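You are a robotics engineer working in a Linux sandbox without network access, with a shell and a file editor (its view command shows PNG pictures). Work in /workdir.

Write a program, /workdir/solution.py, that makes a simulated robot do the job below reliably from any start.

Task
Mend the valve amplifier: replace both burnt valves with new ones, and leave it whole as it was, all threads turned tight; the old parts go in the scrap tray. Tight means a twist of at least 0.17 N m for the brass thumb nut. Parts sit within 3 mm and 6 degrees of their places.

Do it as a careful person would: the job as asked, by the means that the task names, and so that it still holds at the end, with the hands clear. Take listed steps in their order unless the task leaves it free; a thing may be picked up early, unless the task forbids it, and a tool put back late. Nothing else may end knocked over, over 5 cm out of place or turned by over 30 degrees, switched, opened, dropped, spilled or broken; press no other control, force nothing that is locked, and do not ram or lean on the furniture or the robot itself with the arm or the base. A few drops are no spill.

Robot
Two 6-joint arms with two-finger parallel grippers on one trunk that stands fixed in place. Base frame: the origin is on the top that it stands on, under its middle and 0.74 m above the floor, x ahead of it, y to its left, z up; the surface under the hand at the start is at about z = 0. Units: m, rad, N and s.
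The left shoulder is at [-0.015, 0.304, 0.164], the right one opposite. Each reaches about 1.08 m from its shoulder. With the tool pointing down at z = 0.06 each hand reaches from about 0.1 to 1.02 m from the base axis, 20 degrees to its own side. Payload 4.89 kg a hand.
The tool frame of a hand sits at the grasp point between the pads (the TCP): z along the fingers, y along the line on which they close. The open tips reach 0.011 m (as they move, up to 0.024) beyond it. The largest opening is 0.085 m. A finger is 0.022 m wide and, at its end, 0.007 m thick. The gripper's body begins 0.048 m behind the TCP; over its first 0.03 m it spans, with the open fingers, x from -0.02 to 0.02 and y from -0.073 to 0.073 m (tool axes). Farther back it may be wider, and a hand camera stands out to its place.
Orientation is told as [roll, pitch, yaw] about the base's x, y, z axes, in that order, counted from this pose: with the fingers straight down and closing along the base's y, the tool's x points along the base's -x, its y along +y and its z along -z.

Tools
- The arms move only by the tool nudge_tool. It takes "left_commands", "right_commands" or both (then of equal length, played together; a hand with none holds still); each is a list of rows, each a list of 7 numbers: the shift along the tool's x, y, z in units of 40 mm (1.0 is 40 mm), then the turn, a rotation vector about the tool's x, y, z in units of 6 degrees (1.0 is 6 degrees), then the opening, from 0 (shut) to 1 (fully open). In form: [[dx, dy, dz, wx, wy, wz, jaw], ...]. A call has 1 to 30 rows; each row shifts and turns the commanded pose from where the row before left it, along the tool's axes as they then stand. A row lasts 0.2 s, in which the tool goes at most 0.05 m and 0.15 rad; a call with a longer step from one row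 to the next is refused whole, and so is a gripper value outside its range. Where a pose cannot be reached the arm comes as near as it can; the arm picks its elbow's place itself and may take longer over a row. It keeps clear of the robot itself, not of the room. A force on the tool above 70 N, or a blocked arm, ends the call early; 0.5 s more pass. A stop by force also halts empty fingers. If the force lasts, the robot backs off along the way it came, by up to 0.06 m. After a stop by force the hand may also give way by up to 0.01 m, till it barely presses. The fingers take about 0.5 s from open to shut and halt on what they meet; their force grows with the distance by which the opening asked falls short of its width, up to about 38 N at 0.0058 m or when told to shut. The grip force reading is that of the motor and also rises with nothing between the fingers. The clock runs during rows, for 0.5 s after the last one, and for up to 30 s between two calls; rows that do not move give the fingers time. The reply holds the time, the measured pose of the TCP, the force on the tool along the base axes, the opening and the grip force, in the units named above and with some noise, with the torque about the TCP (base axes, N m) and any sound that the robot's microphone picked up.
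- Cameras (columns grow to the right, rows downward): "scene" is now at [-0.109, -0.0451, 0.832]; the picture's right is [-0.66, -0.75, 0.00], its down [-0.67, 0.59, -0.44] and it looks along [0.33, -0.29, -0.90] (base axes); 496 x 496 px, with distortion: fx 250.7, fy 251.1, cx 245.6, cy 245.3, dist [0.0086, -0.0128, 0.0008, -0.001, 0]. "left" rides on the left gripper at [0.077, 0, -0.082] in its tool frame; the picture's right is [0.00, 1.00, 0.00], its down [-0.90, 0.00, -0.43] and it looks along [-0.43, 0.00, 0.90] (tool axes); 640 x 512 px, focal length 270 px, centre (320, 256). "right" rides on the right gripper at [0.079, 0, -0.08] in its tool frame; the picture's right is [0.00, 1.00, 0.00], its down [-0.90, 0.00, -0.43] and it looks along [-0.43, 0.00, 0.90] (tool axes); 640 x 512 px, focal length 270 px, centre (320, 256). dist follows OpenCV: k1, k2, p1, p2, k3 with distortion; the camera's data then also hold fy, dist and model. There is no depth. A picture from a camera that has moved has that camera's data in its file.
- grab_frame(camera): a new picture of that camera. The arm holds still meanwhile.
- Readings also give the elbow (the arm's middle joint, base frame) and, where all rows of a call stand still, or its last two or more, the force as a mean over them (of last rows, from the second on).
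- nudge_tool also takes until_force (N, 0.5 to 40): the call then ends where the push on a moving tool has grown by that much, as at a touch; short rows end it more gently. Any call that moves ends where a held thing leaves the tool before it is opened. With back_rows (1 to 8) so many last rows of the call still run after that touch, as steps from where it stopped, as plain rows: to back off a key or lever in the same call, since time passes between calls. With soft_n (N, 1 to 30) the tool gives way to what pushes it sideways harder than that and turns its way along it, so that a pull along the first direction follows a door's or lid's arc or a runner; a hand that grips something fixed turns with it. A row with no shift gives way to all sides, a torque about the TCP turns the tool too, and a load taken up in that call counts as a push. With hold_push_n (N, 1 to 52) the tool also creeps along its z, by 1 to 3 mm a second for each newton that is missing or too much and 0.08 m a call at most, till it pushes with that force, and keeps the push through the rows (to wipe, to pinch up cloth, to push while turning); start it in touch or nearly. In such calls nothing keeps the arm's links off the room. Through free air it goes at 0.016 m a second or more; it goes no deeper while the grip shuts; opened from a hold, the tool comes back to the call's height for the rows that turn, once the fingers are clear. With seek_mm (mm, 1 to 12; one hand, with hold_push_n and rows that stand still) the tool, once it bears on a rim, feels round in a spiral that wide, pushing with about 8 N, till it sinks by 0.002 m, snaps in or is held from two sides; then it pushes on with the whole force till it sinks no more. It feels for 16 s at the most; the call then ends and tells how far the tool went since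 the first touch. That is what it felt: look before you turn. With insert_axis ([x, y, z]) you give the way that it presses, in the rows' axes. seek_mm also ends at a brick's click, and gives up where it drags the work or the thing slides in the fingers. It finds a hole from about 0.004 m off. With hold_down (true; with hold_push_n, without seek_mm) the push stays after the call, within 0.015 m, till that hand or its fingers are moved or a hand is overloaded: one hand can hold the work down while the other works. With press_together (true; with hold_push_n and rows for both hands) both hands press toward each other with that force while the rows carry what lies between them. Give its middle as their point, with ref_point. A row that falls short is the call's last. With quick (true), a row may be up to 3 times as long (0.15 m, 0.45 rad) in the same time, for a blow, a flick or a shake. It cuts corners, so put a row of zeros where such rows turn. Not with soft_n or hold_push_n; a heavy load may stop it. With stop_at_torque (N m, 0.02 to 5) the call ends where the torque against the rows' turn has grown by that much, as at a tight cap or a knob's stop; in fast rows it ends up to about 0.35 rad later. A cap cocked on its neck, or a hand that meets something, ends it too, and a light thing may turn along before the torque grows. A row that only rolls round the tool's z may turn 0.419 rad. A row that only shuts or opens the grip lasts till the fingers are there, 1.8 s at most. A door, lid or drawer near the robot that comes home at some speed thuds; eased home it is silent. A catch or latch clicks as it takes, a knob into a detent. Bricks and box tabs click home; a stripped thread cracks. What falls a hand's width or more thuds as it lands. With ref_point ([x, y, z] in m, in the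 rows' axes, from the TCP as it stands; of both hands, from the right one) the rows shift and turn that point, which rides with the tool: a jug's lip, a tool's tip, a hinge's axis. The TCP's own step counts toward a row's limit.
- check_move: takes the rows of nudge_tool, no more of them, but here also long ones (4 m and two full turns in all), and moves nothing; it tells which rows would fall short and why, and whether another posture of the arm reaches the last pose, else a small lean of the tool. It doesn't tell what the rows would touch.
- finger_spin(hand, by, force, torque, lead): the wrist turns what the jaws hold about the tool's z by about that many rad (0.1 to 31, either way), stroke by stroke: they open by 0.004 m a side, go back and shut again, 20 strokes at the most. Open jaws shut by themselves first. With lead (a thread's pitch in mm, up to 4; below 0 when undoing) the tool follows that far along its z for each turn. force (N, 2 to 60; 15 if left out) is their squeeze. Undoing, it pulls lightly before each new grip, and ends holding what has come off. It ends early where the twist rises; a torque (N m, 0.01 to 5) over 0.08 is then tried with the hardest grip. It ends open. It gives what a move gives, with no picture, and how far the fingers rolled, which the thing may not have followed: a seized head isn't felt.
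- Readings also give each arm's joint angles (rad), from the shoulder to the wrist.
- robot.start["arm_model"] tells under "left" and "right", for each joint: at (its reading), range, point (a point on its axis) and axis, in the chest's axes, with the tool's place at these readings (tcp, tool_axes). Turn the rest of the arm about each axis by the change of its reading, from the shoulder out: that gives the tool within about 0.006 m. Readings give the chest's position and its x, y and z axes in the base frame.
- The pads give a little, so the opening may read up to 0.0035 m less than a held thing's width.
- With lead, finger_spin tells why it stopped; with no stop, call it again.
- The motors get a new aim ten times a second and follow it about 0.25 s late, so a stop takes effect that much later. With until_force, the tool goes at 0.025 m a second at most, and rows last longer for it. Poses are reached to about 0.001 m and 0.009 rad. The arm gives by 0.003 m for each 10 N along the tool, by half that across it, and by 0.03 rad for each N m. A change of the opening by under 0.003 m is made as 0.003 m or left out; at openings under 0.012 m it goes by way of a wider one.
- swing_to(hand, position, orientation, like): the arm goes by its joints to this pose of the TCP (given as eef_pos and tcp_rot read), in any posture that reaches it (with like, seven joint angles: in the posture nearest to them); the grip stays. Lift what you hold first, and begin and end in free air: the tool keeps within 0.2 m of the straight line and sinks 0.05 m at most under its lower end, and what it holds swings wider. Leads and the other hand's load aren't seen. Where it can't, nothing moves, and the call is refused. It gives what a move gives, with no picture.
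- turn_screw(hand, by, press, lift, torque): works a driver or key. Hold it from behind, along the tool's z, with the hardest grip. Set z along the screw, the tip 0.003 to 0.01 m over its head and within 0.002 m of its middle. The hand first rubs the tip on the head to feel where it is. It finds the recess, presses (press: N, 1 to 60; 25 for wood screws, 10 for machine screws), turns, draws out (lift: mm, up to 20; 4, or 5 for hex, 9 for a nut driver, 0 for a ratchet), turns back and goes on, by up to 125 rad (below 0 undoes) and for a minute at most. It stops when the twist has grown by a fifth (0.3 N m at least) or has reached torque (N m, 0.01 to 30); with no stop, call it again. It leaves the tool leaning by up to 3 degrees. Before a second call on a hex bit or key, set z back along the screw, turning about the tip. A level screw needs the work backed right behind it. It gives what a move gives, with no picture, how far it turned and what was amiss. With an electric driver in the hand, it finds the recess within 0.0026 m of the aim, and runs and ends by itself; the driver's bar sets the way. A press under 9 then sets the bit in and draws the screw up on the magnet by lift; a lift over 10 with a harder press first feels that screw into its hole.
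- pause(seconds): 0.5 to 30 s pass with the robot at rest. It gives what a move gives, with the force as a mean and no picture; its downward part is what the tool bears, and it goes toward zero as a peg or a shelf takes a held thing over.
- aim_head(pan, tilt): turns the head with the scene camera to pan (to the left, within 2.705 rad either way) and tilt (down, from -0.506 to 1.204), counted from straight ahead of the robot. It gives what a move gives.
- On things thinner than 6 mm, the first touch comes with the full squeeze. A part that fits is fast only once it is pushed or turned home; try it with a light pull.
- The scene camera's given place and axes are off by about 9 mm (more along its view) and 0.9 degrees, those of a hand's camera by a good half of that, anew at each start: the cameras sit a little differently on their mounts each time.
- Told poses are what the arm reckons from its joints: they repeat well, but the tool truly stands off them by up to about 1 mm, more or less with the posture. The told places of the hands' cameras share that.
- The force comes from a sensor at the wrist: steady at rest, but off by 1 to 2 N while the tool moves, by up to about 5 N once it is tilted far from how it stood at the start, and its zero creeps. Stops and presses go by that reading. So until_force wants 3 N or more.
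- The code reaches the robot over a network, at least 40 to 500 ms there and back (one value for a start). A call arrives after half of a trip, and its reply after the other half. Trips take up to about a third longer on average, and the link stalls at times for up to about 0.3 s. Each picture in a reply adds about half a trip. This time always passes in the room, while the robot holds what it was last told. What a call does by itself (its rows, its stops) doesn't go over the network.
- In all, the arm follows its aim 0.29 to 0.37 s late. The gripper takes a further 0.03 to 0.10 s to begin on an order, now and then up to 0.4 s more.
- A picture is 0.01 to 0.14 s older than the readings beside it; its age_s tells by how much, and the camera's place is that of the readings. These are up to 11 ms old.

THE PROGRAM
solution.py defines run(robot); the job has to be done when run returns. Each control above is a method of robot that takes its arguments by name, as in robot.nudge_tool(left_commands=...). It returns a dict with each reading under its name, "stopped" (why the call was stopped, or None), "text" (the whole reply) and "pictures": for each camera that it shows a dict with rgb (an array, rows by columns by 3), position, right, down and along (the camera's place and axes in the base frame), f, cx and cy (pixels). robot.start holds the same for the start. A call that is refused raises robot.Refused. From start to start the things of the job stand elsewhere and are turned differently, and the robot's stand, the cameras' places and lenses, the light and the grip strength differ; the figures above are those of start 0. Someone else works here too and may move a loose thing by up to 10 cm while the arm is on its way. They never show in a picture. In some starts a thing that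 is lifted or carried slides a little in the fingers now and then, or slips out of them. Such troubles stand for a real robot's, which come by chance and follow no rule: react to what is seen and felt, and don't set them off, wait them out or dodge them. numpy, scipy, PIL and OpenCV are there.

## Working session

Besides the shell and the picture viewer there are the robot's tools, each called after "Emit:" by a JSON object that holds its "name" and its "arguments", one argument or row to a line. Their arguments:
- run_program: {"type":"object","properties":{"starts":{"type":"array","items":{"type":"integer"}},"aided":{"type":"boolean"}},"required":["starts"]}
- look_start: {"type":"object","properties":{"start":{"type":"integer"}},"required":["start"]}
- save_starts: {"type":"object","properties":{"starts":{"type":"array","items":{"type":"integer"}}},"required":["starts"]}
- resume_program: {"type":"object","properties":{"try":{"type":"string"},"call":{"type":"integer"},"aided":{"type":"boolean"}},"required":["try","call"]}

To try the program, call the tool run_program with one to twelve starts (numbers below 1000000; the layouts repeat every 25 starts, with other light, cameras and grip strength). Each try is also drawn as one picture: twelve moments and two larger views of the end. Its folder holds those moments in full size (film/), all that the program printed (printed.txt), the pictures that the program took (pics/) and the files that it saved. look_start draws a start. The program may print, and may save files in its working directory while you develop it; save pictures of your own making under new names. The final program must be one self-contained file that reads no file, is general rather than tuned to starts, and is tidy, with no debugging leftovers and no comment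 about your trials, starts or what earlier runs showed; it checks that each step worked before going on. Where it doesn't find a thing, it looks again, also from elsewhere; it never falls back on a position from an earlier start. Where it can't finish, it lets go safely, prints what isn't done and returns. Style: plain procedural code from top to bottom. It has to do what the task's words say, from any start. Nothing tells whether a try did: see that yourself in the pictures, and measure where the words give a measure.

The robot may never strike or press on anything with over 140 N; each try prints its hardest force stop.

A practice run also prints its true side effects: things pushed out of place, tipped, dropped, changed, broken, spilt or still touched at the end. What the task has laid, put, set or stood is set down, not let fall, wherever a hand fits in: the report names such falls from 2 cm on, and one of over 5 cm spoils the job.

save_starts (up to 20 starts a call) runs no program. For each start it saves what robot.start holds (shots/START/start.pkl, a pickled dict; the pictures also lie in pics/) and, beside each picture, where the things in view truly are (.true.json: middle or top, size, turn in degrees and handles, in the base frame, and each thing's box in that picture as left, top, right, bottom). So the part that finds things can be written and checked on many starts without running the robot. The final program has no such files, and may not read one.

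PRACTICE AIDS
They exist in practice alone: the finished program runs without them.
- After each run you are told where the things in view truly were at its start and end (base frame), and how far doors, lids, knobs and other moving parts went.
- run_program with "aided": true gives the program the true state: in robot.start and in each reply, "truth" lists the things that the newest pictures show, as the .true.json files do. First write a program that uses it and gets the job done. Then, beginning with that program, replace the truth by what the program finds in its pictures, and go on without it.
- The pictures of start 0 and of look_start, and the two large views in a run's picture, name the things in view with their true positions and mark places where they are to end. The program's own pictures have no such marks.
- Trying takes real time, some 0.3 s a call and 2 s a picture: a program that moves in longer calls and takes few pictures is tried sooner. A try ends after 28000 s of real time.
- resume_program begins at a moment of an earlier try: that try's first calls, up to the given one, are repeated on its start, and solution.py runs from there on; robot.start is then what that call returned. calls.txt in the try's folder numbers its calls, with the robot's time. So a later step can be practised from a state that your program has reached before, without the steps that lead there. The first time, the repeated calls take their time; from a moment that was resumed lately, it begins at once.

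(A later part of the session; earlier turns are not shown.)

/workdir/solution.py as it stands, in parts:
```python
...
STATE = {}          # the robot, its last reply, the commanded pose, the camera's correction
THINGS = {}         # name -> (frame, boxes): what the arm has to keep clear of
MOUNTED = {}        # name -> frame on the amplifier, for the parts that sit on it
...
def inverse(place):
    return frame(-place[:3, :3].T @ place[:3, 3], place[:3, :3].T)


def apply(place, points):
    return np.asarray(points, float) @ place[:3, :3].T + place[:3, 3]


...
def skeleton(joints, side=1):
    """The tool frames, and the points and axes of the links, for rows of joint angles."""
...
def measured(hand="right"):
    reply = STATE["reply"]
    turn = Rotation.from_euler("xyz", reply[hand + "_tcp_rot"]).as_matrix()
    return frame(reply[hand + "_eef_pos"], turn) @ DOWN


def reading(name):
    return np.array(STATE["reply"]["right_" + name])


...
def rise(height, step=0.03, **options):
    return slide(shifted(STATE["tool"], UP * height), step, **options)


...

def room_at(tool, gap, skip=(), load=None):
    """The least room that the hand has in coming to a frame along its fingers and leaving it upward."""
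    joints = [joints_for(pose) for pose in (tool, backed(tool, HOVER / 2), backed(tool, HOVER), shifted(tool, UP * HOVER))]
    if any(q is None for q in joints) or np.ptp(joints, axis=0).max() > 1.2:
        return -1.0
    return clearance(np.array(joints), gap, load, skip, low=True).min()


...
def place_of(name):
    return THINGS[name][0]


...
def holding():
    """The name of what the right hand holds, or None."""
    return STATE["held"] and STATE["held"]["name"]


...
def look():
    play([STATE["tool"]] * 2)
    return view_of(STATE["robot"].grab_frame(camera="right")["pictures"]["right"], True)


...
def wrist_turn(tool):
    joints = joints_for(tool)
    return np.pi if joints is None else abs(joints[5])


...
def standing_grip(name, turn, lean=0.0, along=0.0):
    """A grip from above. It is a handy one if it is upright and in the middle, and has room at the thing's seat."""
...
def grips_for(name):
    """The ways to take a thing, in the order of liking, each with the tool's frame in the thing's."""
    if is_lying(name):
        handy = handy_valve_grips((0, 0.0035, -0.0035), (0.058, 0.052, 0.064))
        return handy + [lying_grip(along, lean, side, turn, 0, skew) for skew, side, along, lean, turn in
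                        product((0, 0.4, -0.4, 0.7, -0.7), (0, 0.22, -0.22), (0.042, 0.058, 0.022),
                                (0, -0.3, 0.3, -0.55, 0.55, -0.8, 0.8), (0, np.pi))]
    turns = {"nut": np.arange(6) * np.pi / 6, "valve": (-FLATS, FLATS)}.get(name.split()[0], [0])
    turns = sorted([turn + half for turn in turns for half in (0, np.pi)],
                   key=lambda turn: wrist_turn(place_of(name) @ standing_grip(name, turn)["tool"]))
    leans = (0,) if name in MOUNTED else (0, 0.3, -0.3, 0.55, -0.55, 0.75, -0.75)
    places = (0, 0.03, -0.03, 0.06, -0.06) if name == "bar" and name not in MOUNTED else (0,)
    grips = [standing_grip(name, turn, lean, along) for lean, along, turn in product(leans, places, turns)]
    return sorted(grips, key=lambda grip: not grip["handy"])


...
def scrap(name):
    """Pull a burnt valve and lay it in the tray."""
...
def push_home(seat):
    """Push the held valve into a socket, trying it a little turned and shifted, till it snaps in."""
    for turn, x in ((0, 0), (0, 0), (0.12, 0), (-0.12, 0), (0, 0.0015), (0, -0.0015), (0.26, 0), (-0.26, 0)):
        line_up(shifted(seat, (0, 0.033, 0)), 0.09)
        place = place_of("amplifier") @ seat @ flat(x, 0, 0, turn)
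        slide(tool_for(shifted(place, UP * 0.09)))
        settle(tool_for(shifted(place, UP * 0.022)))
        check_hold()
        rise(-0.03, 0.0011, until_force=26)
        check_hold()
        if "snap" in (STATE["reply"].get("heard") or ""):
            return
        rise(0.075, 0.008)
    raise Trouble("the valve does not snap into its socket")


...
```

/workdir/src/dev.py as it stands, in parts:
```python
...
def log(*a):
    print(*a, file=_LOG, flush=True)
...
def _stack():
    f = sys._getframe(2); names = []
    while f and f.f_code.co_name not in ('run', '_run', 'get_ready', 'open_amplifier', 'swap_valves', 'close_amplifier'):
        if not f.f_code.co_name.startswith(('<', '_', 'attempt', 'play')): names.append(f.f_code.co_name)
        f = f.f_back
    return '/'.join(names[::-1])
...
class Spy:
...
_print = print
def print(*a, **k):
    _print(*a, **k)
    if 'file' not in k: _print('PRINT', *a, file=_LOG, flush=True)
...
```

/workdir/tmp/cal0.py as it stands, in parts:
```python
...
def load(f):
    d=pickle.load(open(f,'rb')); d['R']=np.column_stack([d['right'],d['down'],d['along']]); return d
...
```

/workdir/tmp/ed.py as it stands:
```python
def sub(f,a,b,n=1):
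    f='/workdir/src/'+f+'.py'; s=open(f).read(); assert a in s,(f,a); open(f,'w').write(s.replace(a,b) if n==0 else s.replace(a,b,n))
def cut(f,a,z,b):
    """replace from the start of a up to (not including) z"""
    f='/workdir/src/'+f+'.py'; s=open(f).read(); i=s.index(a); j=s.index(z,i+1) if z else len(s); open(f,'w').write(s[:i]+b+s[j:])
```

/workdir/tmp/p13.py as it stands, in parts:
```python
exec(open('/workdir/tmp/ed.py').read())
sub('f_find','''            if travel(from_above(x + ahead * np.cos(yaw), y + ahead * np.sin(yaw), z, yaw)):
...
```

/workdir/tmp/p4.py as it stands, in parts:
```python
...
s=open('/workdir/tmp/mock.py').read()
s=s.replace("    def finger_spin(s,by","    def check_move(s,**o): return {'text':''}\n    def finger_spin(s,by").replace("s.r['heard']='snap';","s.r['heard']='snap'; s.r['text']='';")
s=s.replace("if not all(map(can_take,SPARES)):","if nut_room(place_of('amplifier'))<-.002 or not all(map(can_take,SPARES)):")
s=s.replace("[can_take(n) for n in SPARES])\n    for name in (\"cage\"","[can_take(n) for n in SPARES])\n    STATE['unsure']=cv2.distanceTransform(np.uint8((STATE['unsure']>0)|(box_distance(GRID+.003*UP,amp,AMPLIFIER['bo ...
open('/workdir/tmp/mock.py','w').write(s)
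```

```bash
cd /workdir && cat build.sh && cat > tmp/p14.py <<'E'
exec(open('/workdir/tmp/ed.py').read())
sub('h_job','''for turn, x in ((0, 0), (0, 0), (0.12, 0), (-0.12, 0), (0, 0.0015), (0, -0.0015), (0.26, 0), (-0.26, 0)):''',
 '''for x, turn in product((0, 0.0015, -0.0015), (0, 0.06, -0.06, 0.12, -0.12, 0.19, -0.19)):''')
sub('g_hand','''    turns = sorted([turn + half for turn in turns for half in (0, np.pi)],
                   key=lambda turn: wrist_turn(place_of(name) @ standing_grip(name, turn)["tool"]))
''','''    tools = {turn + half: place_of(name) @ standing_grip(name, turn + half)["tool"] for turn in turns for half in (0, np.pi)}
    turns = sorted(tools, key=lambda turn: wrist_turn(tools[turn]) - 500 * min(room_at(tools[turn], 0.045, (name,)), 0.008))
''')
sub('c_move','''def room_at(tool''','''def take_working_posture(hand):
    """An arm that leans backward over its foot swings round, high up and by way of the robot's back."""
    if abs(STATE["reply"][hand + "_joint angles"][0]) > 2:
        joints = [0.0, -0.07, 1.41, 1.34, np.pi / 2, 0.0]
        position = skeleton(joints, 1 if hand == "right" else -1)[0][0, :3, 3]
        STATE["reply"] = STATE["robot"].swing_to(hand=hand, position=position.tolist(), orientation=[0, 0, 0],
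                                                 like=np.insert(joints, 2, 0).tolist())
        STATE["tool"] = measured()


def room_at(tool''')
E
python3 tmp/p14.py
cat > tmp/inj.py <<'E'


# ---------------------------------------------------------------- DEV: resume + injected slip
def restore(robot, path):
    d = pickle.load(open(path, 'rb')); THINGS.update(d['THINGS']); MOUNTED.update(d['MOUNTED']); STATE.update(d['STATE']); STATE.update(d['maps'])
    STATE.update({'robot': robot, 'reply': robot.start, 'bench views': []})
class Slip:
    """open the jaws for a moment in the nth nudge call whose stack ends like this, from row k on"""
    def __init__(s, robot, where, nth, k):
        s.r = robot; s.start = robot.start; s.Refused = robot.Refused; s.where, s.nth, s.k = where, nth, k
    def __getattr__(s, name): return getattr(s.r, name)
    def nudge_tool(s, **k):
        if 'right_commands' in k and holding() and s.where in _stack():
            s.nth -= 1
            if s.nth == 0:
                rows = [list(r) for r in k['right_commands']]; w = (float(reading('finger_gap')) + 0.012) / 0.085
                rows = rows[:s.k + 3] if s.k >= 0 else rows[:25] + [[0] * 7 for _ in range(3)]
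                for r in rows[-3:]: r[6] = w
                s.r.nudge_tool(right_commands=rows); log('INJECTED', _stack())
                r = s.r.nudge_tool(right_commands=[[0] * 7] * 2); r = dict(r); r['stopped'] = 'the held thing left the tool'; return r
        return s.r.nudge_tool(**k)
def tell(word):
    for t in STATE.get('truth') or []:
        if word in t['name'] and 'centre' in t and 'ampl' not in t['name']: _print('   true', t['name'], apply(inverse(place_of('amplifier')), t['centre']).round(3), t['yaw'], t['tilt'])
E
cat > tmp/r1.py <<'E'
def run(robot):
    restore(Slip(Spy(robot), 'scrap/take/rise', 1, -1), '/workdir/runs/029_start29/a132.pkl')
    try: scrap('valve 0')
    except Trouble as e: print(e)
    STATE['tool'] = measured(); STATE['held'] = None; rise(0.08); look(); tell('valve')
E
./build.sh src/dev.py tmp/inj.py tmp/r1.py; tail -5 solution.py; sed -n 130,134p runs/029_start29/calls.txt | cut -c1-150
```

```text
#!/bin/bash
cd /workdir
cat src/a_head.py src/b_arm.py src/c_move.py src/d_see.py src/e_things.py src/f_find.py src/g_hand.py src/h_job.py "$@" > solution.py
python3 -m py_compile solution.py && wc -l solution.py
2059 solution.py
def run(robot):
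    restore(Slip(Spy(robot), 'scrap/take/rise', 1, -1), '/workdir/runs/029_start29/a132.pkl')
    try: scrap('valve 0')
    except Trouble as e: print(e)
    STATE['tool'] = measured(); STATE['held'] = None; rise(0.08); look(); tell('valve')
130 648.2 s nudge_tool
131 649.6 s nudge_tool
132 650.1 s grab_frame
133 651.2 s check_move
134 653.0 s nudge_tool
```

Emit:
{"name": "resume_program", "arguments": {
  "try": "029_start29",
  "call": 132,
  "aided": true
}}

```text
start 29: the program ran to its end; ended at 691 s after 23 calls; force stops 0; side effects: none; picture: runs/031_start29/film.png
truly, at the start (base frame, m): valve amplifier middle [0.235, -0.183, 0.086], turned -87.0 degrees; valve cage middle [0.208, -0.184, 0.117], turned -87.0 degrees; valve middle [0.42, -0.34, 0.015], turned -109.0 degrees; valve middle [0.418, -0.277, 0.015], turned -127.0 degrees; brass thumb nut middle [0.204, -0.106, 0.165], turned -87.0 degrees; brass thumb nut middle [0.211, -0.262, 0.165], turned -87.0 degrees; scrap tray top [0.176, 0.046, 0.004], turned -95.0 degrees; amplifier leaflet middle [0.585, -0.175, 0.233], turned -90.0 degrees; valve holder middle [0.296, -0.43, 0.011], turned -90.0 degrees
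truly, at the end (base frame, m): valve amplifier middle [0.235, -0.183, 0.086], turned -87.0 degrees; valve retainer bar middle [0.09, -0.155, 0.006], turned 90.0 degrees; valve cage middle [0.392, -0.045, 0.062], turned 90.0 degrees; valve middle [0.42, -0.34, 0.015], turned -109.0 degrees; valve middle [0.207, -0.184, 0.099], turned -87.0 degrees; valve middle [0.418, -0.277, 0.015], turned -127.0 degrees; brass thumb nut middle [0.312, -0.005, 0.007], turned 174.0 degrees; brass thumb nut middle [0.301, 0.056, 0.007], turned -167.0 degrees; burnt valve middle [0.166, 0.047, 0.019], turned 173.0 degrees; burnt valve middle [0.209, -0.228, 0.099], turned -87.0 degrees; scrap tray top [0.176, 0.045, 0.004], turned -95.0 degrees; scrap tray middle [0.176, 0.045, 0.016], turned -95.0 degrees; reel platter middle [0.361, 0.215, 0.006], turned -90.0 degrees; pinch roller middle [0.301, 0.285, 0.009], turned -90.0 degrees; tape machine knob middle [0.421, 0.185, 0.009], turned -90.0 degrees; reel nut middle [0.361, 0.285, 0.007], turned -90.0 degrees
   true valve retainer bar [-0.036 -0.114  0.006] 90.0 0
   true valve cage [-0.129  0.193  0.062] 90.0 0
   true valve [0.167 0.205 0.015] -109.0 93
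   true valve [-0.001  0.001  0.099] -87.0 0
   true valve [0.104 0.207 0.015] -127.0 93
   true burnt valve [-0.234 -0.027  0.019] 173.0 92
   true burnt valve [0.043 0.001 0.099] -87.0 0
```

```bash
cd /workdir && cut -c1-200 runs/031_start29/log.txt | grep -v "fit\|match"
```

```text
2 scrap/take/close_in/approach/hover_at/travel/nudge_tool nudge_ 3  t=652.6 r p=[0.2032, -0.1405, 0.1929] rpy=[0.002, 0.005, 1.365] F=[0.5, -0.5, 1.1] gap=0.0447  
3 scrap/take/close_in/approach/look/nudge_tool nudge_ 2  t=654.1 r p=[0.2033, -0.1406, 0.1928] rpy=[0.002, 0.0, 1.365] F=[0.1, -0.4, 0.8] gap=0.0447  
4 scrap/take/close_in/approach/look PICTURE v001
5 scrap/take/close_in/reach_in/slide/nudge_tool nudge_ 1  t=656.7 r p=[0.2042, -0.1409, 0.1879] rpy=[0.002, 0.0, 1.365] F=[-0.2, -0.4, 0.7] gap=0.0447  
6 scrap/take/close_in/reach_in/slide/nudge_tool nudge_ 12 {'until_force': 6} t=660.2 r p=[0.2039, -0.1407, 0.128] rpy=[0.002, 0.0, 1.365] F=[-0.4, 0.1, 0.5] gap=0.0447  
7 scrap/take/set_jaws/nudge_tool nudge_ 1  t=661.7 r p=[0.2041, -0.1408, 0.1283] rpy=[0.0, 0.0, 1.365] F=[0.8, -0.5, 1.6] gap=0.0273  
8 scrap/take/rise/slide/nudge_tool nudge_ 10  t=665.0 r p=[0.2038, -0.1408, 0.1481] rpy=[0.002, 0.0, 1.365] F=[-0.3, -0.1, -0.1] gap=0.0393  {'heard': 'pop'}
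INJECTED scrap/take/rise/slide
9 scrap/take/rise/slide/nudge_tool nudge_ 2  t=666.8 r p=[0.2038, -0.1408, 0.1481] rpy=[0.002, 0.0, 1.365] F=[-0.4, 0.0, 0.1] gap=0.0273  
10 scrap/take/rise/slide/nudge_tool nudge_ 9  t=669.7 r p=[0.2035, -0.1407, 0.2536] rpy=[0.002, 0.0, 1.365] F=[0.0, -0.2, -0.8] gap=0.0273  
12 scrap/approach/bring_to_tray/carry/travel/nudge_tool nudge_ 12  t=674.0 r p=[0.217, 0.0459, 0.1025] rpy=[-0.007, 0.864, 1.224] F=[0.2, 0.2, 0.2] gap=0.0273  
13 scrap/approach/look/nudge_tool nudge_ 2  t=675.5 r p=[0.2169, 0.0458, 0.1026] rpy=[-0.005, 0.864, 1.223] F=[0.2, 0.2, -0.1] gap=0.0273  
14 scrap/approach/look PICTURE v002
15 scrap/slide/nudge_tool nudge_ 1  t=677.8 r p=[0.2159, 0.0462, 0.0974] rpy=[-0.005, 0.866, 1.224] F=[0.3, 0.2, -0.2] gap=0.0273  
16 scrap/lower/rise/slide/nudge_tool nudge_ 7 {'until_force': 6} t=679.9 r p=[0.2158, 0.046, 0.0787] rpy=[-0.005, 0.864, 1.224] F=[0.6, 0.7, -0.9] gap=0.0273 stopped in row 6 (right hand): the force o
17 scrap/release/set_jaws/nudge_tool nudge_ 1  t=681.4 r p=[0.2158, 0.046, 0.0788] rpy=[-0.005, 0.864, 1.224] F=[0.6, 0.5, -0.5] gap=0.0452  
18 scrap/release/slide/nudge_tool nudge_ 6  t=683.7 r p=[0.2321, 0.0924, 0.1212] rpy=[-0.005, 0.864, 1.224] F=[0.5, 0.2, -0.5] gap=0.0452  
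19 scrap/look/nudge_tool nudge_ 2  t=685.2 r p=[0.2321, 0.0923, 0.1211] rpy=[-0.005, 0.864, 1.224] F=[0.3, 0.3, -0.6] gap=0.0452  
20 scrap/look PICTURE v003
21 rise/slide/nudge_tool nudge_ 3  t=688.2 r p=[0.2326, 0.0932, 0.2013] rpy=[-0.005, 0.862, 1.224] F=[0.6, 0.0, -0.7] gap=0.0452  
22 look/nudge_tool nudge_ 2  t=689.6 r p=[0.2327, 0.0933, 0.201] rpy=[-0.005, 0.864, 1.223] F=[0.6, 0.3, -0.7] gap=0.0452  
23 look PICTURE v004
```

```bash
cd /workdir && cat build.sh && wc -l src/*.py && cat src/a_head.py src/b_arm.py
```

```text
#!/bin/bash
cd /workdir
cat src/a_head.py src/b_arm.py src/c_move.py src/d_see.py src/e_things.py src/f_find.py src/g_hand.py src/h_job.py "$@" > solution.py
python3 -m py_compile solution.py && wc -l solution.py
   97 src/a_head.py
  217 src/b_arm.py
  154 src/c_move.py
  293 src/d_see.py
   69 src/dev.py
  205 src/e_things.py
  239 src/f_find.py
  249 src/g_hand.py
  507 src/h_job.py
 2030 total
"""Mend the valve amplifier: open it, swap the two burnt valves for new ones and close it again.

The right arm does the job; the left one only holds a new valve while the right one changes its
grip. Places are 4 x 4 frames in the base frame. Things are found by colour, then measured by fitting
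their edges in the hand camera's pictures. Every move through the air is checked against a model of
the arm and the bench.
"""
from itertools import islice, product

import cv2
import numpy as np
from scipy.spatial.transform import Rotation

UP = np.array([0.0, 0.0, 1.0])
STATE = {}          # the robot, its last reply, the commanded pose, the camera's correction
THINGS = {}         # name -> (frame, boxes): what the arm has to keep clear of
MOUNTED = {}        # name -> frame on the amplifier, for the parts that sit on it


class Trouble(Exception):
    """A step did not work out."""


# ---------------------------------------------------------------- frames

def frame(position=(0, 0, 0), turn=(0, 0, 0)):
    """A frame from a position and a rotation vector or matrix."""
    result = np.eye(4)
    turn = np.asarray(turn, float)
    result[:3, :3] = turn if turn.ndim == 2 else cv2.Rodrigues(turn)[0]
    result[:3, 3] = position
    return result


def flat(x, y, z=0.0, yaw=0.0):
    return frame((x, y, z), (0, 0, yaw))


def shifted(place, by):
    return frame(by) @ place


def backed(tool, by):
    return tool @ frame((0, 0, -by))


def rolled(place, by):
    return place @ frame(turn=(0, 0, by))


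def inverse(place):
    return frame(-place[:3, :3].T @ place[:3, 3], place[:3, :3].T)


def apply(place, points):
    return np.asarray(points, float) @ place[:3, :3].T + place[:3, 3]


def turn_of(place):
    return Rotation.from_matrix(place[:3, :3]).as_rotvec()


def yaw_of(place):
    return np.arctan2(place[1, 0], place[0, 0])


def apart(a, b):
    """Distance and angle between two frames."""
    cosine = (np.sum(a[:3, :3] * b[:3, :3]) - 1) / 2
    return np.linalg.norm(a[:3, 3] - b[:3, 3]), np.arccos(np.clip(cosine, -1, 1))


def between(a, b, share):
    turn = frame(turn=turn_of(inverse(a) @ b) * share)
    return frame(a[:3, 3] + (b[:3, 3] - a[:3, 3]) * share, (a @ turn)[:3, :3])


def wrapped(angle, period=2 * np.pi):
    return (angle + period / 2) % period - period / 2


def box(x0, x1, y0, y1, z0, z1):
    return np.array([[x0, y0, z0], [x1, y1, z1]], float)


def corners(bounds):
    return np.array([[x, y, z] for x in bounds[:, 0] for y in bounds[:, 1] for z in bounds[:, 2]])


DOWN = frame(turn=(0, np.pi, 0))        # fingers straight down, closing along y


def from_above(x, y, z, yaw=0.0, lean=0.0):
    """A tool frame whose camera looks toward yaw; with lean > 0 the fingers point that way too."""
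    return flat(x, y, z, yaw) @ DOWN @ frame(turn=(0, -lean, 0))


# ---------------------------------------------------------------- the arm's geometry

JOINT_LOW = np.array([-2.9, -1.6, 0.15, -1.1, 0.3, -2.98])
JOINT_HIGH = np.array([2.9, 1.9, 2.8, 4.7, 2.84, 2.98])
FOOT = np.array([0.06, -0.42])          # the right arm's first axis
SHOULDER_SWEEP = 0.224                  # how far its shoulder swings out, at the height of the cage
OWN_MARGIN = 0.01                       # how far the robot keeps its fingers from its arm
SPIN_RADIUS = 0.195                     # nearer to the first axis than this, the shoulder is in the way of rolling fingers
HOVER = 0.065                           # how far from a thing the hand stops to look at it
CLUTTER_HEIGHT = 0.035
ARM_GIVE = 0.008                        # how far the hand lags when it drags the amplifier
CAMERA_MOUNT = rolled(frame((0.077, 0, -0.0814), (0, -np.radians(25.5), 0)), np.pi / 2)
TRUNK = (np.eye(4), [box(-0.13, 0.055, -0.05, 0.05, 0, 0.19), box(-0.02, 0.14, 0.34, 0.5, 0, 0.24)])
NECK = (frame((0, 0, 0.164), (0, -0.246, 0)), [box(-0.022, 0.022, -0.022, 0.022, 0, 0.7), box(-0.08, 0.1, -0.09, 0.09, 0.58, 0.8)])
HAND_BOXES = [box(-0.043, 0.043, -0.043, 0.043, -0.17, -0.072), box(0.03, 0.105, -0.035, 0.035, -0.137, -0.073),
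              box(-0.02, 0.02, -0.066, 0.066, -0.08, -0.025), box(-0.012, 0.012, -0.034, 0.034, -0.025, 0.023)]


def skeleton(joints, side=1):
    """The tool frames, and the points and axes of the links, for rows of joint angles."""
    q = np.atleast_2d(joints)[:, :, None]
    heading, zero = side * q[:, 0], 0 * q[:, 0]
    ahead = np.hstack([np.cos(heading), np.sin(heading), zero])
    aside = side * np.hstack([-np.sin(heading), np.cos(heading), zero])
    bend = q[:, 1] + q[:, 2]
    pitch = bend - q[:, 3]
    base = zero + [FOOT[0], side * FOOT[1], 0.164]
    elbow = base + 0.425 * (np.sin(q[:, 1]) * ahead + np.cos(q[:, 1]) * UP)
    wrist = elbow + 0.392 * (np.sin(bend) * ahead + np.cos(bend) * UP)
    onward = np.cos(pitch) * ahead - np.sin(pitch) * UP
    centre = wrist + 0.134 * aside + 0.1 * onward
    z = aside * np.cos(q[:, 4]) - (np.sin(pitch) * ahead + np.cos(pitch) * UP) * np.sin(q[:, 4])
    x = -onward * np.cos(q[:, 5]) - side * np.cross(z, onward) * np.sin(q[:, 5])
    tools = np.tile(np.eye(4), (len(q), 1, 1))
    tools[:, :3] = np.stack([x, np.cross(z, x), z, centre + 0.242 * z], axis=2)
    return tools, base, elbow, wrist, centre, aside, onward


def joints_for(tool):
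    """The right arm's joint angles for a tool frame, or None where it is out of reach."""
    x, z = tool[:3, 0], tool[:3, 2]
    centre = tool[:3, 3] - 0.242 * z - [*FOOT, 0.164]
    radius = np.hypot(centre[0], centre[1])
    if radius < 0.15:
        return None
    heading = np.arctan2(centre[1], centre[0]) - np.arcsin(0.134 / radius)
    ahead = np.array([np.cos(heading), np.sin(heading), 0])
    pitch = np.arctan2(-z @ ahead, -z[2])
    onward = np.cos(pitch) * ahead - np.sin(pitch) * UP
    out, high = (centre - 0.1 * onward) @ ahead, centre[2] - 0.1 * onward[2]
    cosine = (out ** 2 + high ** 2 - 0.425 ** 2 - 0.392 ** 2) / (2 * 0.425 * 0.392)
    if abs(cosine) > 1:
        return None
    elbow = np.arccos(cosine)
    shoulder = np.arctan2(out, high) - np.arctan2(0.392 * np.sin(elbow), 0.425 + 0.392 * cosine)
    swing = np.arccos(np.clip(z[1] * ahead[0] - z[0] * ahead[1], -1, 1))
    roll = np.arctan2(-np.cross(z, onward) @ x, -onward @ x)
    joints = np.array([heading, shoulder, elbow, shoulder + elbow - pitch, swing, roll])
    return joints if np.all(joints > JOINT_LOW) and np.all(joints < JOINT_HIGH) else None


def swung(tool, by):
    """Where a turn of the right arm's first joint takes a tool frame."""
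    return flat(*FOOT, 0, by) @ flat(*-FOOT) @ tool


def tip_reach(gap):
    """How far the finger tips stand beyond the TCP."""
    return np.sqrt(0.0572 ** 2 - (gap / 2 - 0.005) ** 2) - 0.0335


def finger_parts(gap):
    """One finger as straight pieces: (y, z) at both ends, half width along x, half thickness."""
    y, tip = gap / 2, tip_reach(gap)
    knuckle = (y + 0.0255, tip - 0.051)
    crank = (0.055 + gap / 12, -0.063 - gap * 0.28)
    return [((y + 0.004, tip - 0.004), (y + 0.004, tip - 0.036), 0.011, 0.004),
            ((y + 0.007, tip - 0.026), (y + 0.012, tip - 0.045), 0.013, 0.007),
            ((y + 0.012, tip - 0.042), knuckle, 0.014, 0.007),
            (knuckle, crank, 0.014, 0.008),
            ((y + 0.008, tip - 0.046), (0.013, -0.077), 0.02, 0.007)]


def hand_balls(gap):
    """The gripper and its camera as balls (x, y, z, radius) in the tool frame."""
    balls = [(0, 0, z, 0.043) for z in (-0.135, -0.115, -0.095)]
    balls += [(0, y, -0.07, 0.023) for y in (-0.02, 0, 0.02)]
    balls += [(x, y, z, 0.022) for x, z in ((0.05, -0.115), (0.083, -0.095)) for y in (-0.012, 0.012)]
    for start, end, width, radius in finger_parts(gap):
        for y, z in np.linspace(start, end, 5):
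            balls += [(x, side * y, z, radius) for x in (radius - width, 0, width - radius) for side in (-1, 1)]
    return np.array(balls)


def balls_of(boxes):
    """Fill boxes with balls."""
    balls = []
    for low, high in boxes:
        radius = min(np.min(high - low) / 2, 0.014)
        axes = [np.linspace(a + radius, b - radius, int(np.ceil((b - a - 2 * radius) / 0.016)) + 1)
                for a, b in zip(low, high)]
        balls += [(x, y, z, radius) for x in axes[0] for y in axes[1] for z in axes[2]]
    return np.array(balls)


def arm_balls(joints):
    """The tool frames, and the links as balls: centres, radii and the number of their link."""
    tools, base, elbow, wrist, centre, aside, onward = skeleton(joints)
    z = tools[:, :3, 2]
    ahead = np.cross(aside, UP)
    links = [(base - 0.13 * UP, base + 0.02 * UP, 0.066, 4),
             (base + 0.05 * aside, base + 0.145 * aside, 0.075, 5),
             (base + 0.138 * aside, elbow + 0.138 * aside, 0.062, 14),
             (elbow + 0.02 * aside, elbow + 0.155 * aside, 0.07, 4),
             (elbow + 0.007 * aside, wrist + 0.007 * aside, 0.047, 13),
             (wrist - 0.025 * aside, wrist + 0.134 * aside, 0.05, 6),
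             (centre - 0.125 * onward, centre, 0.05, 5),
             (centre - 0.025 * z, centre + 0.085 * z, 0.047, 5)]
    rim = base + 0.186 * aside
    links += [(rim + 0.046 * spoke, rim - 0.046 * spoke, 0.03, 2)
              for spoke in (ahead, UP, 0.707 * (ahead + UP), 0.707 * (ahead - UP))]
    links += [(base + 0.138 * aside, base + 0.138 * aside, 0.086, 1)]
    centres = np.concatenate([np.linspace(a, b, count, axis=1) for a, b, _, count in links], axis=1)
    counts = [link[3] for link in links]
    numbers = [*range(8), 1, 1, 1, 1, 1]
    return tools, centres, np.repeat([link[2] for link in links], counts), np.repeat(numbers, counts)


def box_distance(points, place, boxes):
    """Distance from each point to the nearest of a thing's boxes (below 0 inside)."""
    local = apply(inverse(place), points)
    nearest = np.inf
    for low, high in boxes:
        out = np.maximum(low - local, local - high)
        nearest = np.minimum(nearest, np.linalg.norm(np.maximum(out, 0), axis=-1) + np.minimum(out.max(-1), 0))
    return nearest


def room_distance(points, skip=()):
    """Distance from each point to the known things and to the odds and ends on the bench."""
    nearest = np.hypot(bench_distance("clutter", points), np.maximum(points[..., 2] - CLUTTER_HEIGHT, 0))
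    for name, (place, boxes) in THINGS.items():
        if name not in skip:
            nearest = np.minimum(nearest, box_distance(points, place, boxes))
    return nearest


def clearance(joints, gap, load=None, skip=(), low=False):
    """The least room that arm, hand and load have, for each row of joint angles.

    The hand and its load may touch the things named in skip; with low, also the bench. On the way
    (not low) the shoulder's room counts threefold: it follows the first joint alone and cannot stray.
    """
    tools, arm, radii, link = arm_balls(joints)
    hand = hand_balls(gap) if load is None else np.vstack([hand_balls(gap), load])
    held = hand[:, :3] @ tools[:, :3, :3].transpose(0, 2, 1) + tools[:, None, :3, 3]
    room = [(room_distance(arm[:, link == 1]) - radii[link == 1]) * (1 if low else 3),
            np.minimum(room_distance(arm[:, link > 1]), arm[:, link > 1, 2] - 0.01) - radii[link > 1],
            room_distance(held, skip) - hand[:, 3]]
    bulky = slice(0, 10) if low else slice(None)
    room.append(held[:, bulky, 2] - hand[bulky, 3])
    every = np.r_[0:10, 10:len(hand):5]
    for mine, my_radii, others in ((held[:, every], hand[every, 3] + OWN_MARGIN * (every >= 10), (link < 3) | (link == 4)),
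                                   (arm[:, link > 4], radii[link > 4], link < 3)):
        spans = np.linalg.norm(mine[:, :, None] - arm[:, None, others], axis=3) - radii[others]
        room.append(spans.min(2) - my_radii)
    return np.min([part.min(1) for part in room], axis=0)


def joint_steps(a, b, step=0.035):
    weights = np.array([1, 1, 1, 0.5, 0.5, 0.3])
    return np.linspace(a, b, int(np.max(np.abs(b - a) * weights) / step) + 2)


def find_path(start, goal, gap, load=None):
    """Joint waypoints from start to goal that keep clear of everything, or None."""
    ends = clearance(np.array([start, goal]), gap, load)

    def free(a, b):
        steps = joint_steps(a, b)
        wanted = np.full(len(steps), 0.015)
        for end, room in zip((start, goal), ends):
            wanted = np.minimum(wanted, room - 0.002 + 0.02 * np.abs(steps - end).max(1))
        return all(np.all(clearance(steps[part], gap, load) >= wanted[part])
                   for part in (slice(None, None, 6), slice(None)))

    def raised(joints, height):
        tool = skeleton(joints)[0][0]
        return joints_for(shifted(tool, UP * max(height - tool[2, 3], 0)))

    if free(start, goal):
        return [start, goal]
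    for height in (0.14, 0.2, 0.26, 0.32, 0.38, 0.44):
        path = [start, raised(start, height), raised(goal, height), goal]
        if all(q is not None for q in path) and all(free(a, b) for a, b in zip(path, path[1:])):
            return path
    random = np.random.default_rng(0)
    trees = [[[start]], [[goal]]]
    for count in range(240):
        grown, other = trees[count % 2], trees[1 - count % 2]
        near = (start, goal)[random.integers(2)]
        level = random.uniform() < 0.7 and max(abs(q[4] - np.pi / 2) for q in (start, goal)) < 0.05
        via = near + random.normal(size=6) * [0.4, 0.35, 0.4, 0.4, 0.3, 0.9]
        if level:
            via[3:5] = via[1] + via[2] - (near[1] + near[2] - near[3]), near[4]
        via = np.clip(via, JOINT_LOW, JOINT_HIGH)
        if skeleton(via)[0][0, 2, 2] > -0.45 or clearance(via, gap, load)[0] < 0.015:
            continue
        stems = [min(tree, key=lambda path: np.abs(path[-1] - via).sum()) for tree in (grown, other)]
        if free(stems[0][-1], via):
            grown.append(stems[0] + [via])
            if free(via, stems[1][-1]):
                path = grown[-1] + stems[1][::-1]
                return path[::-1] if count % 2 else path
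    return None
```

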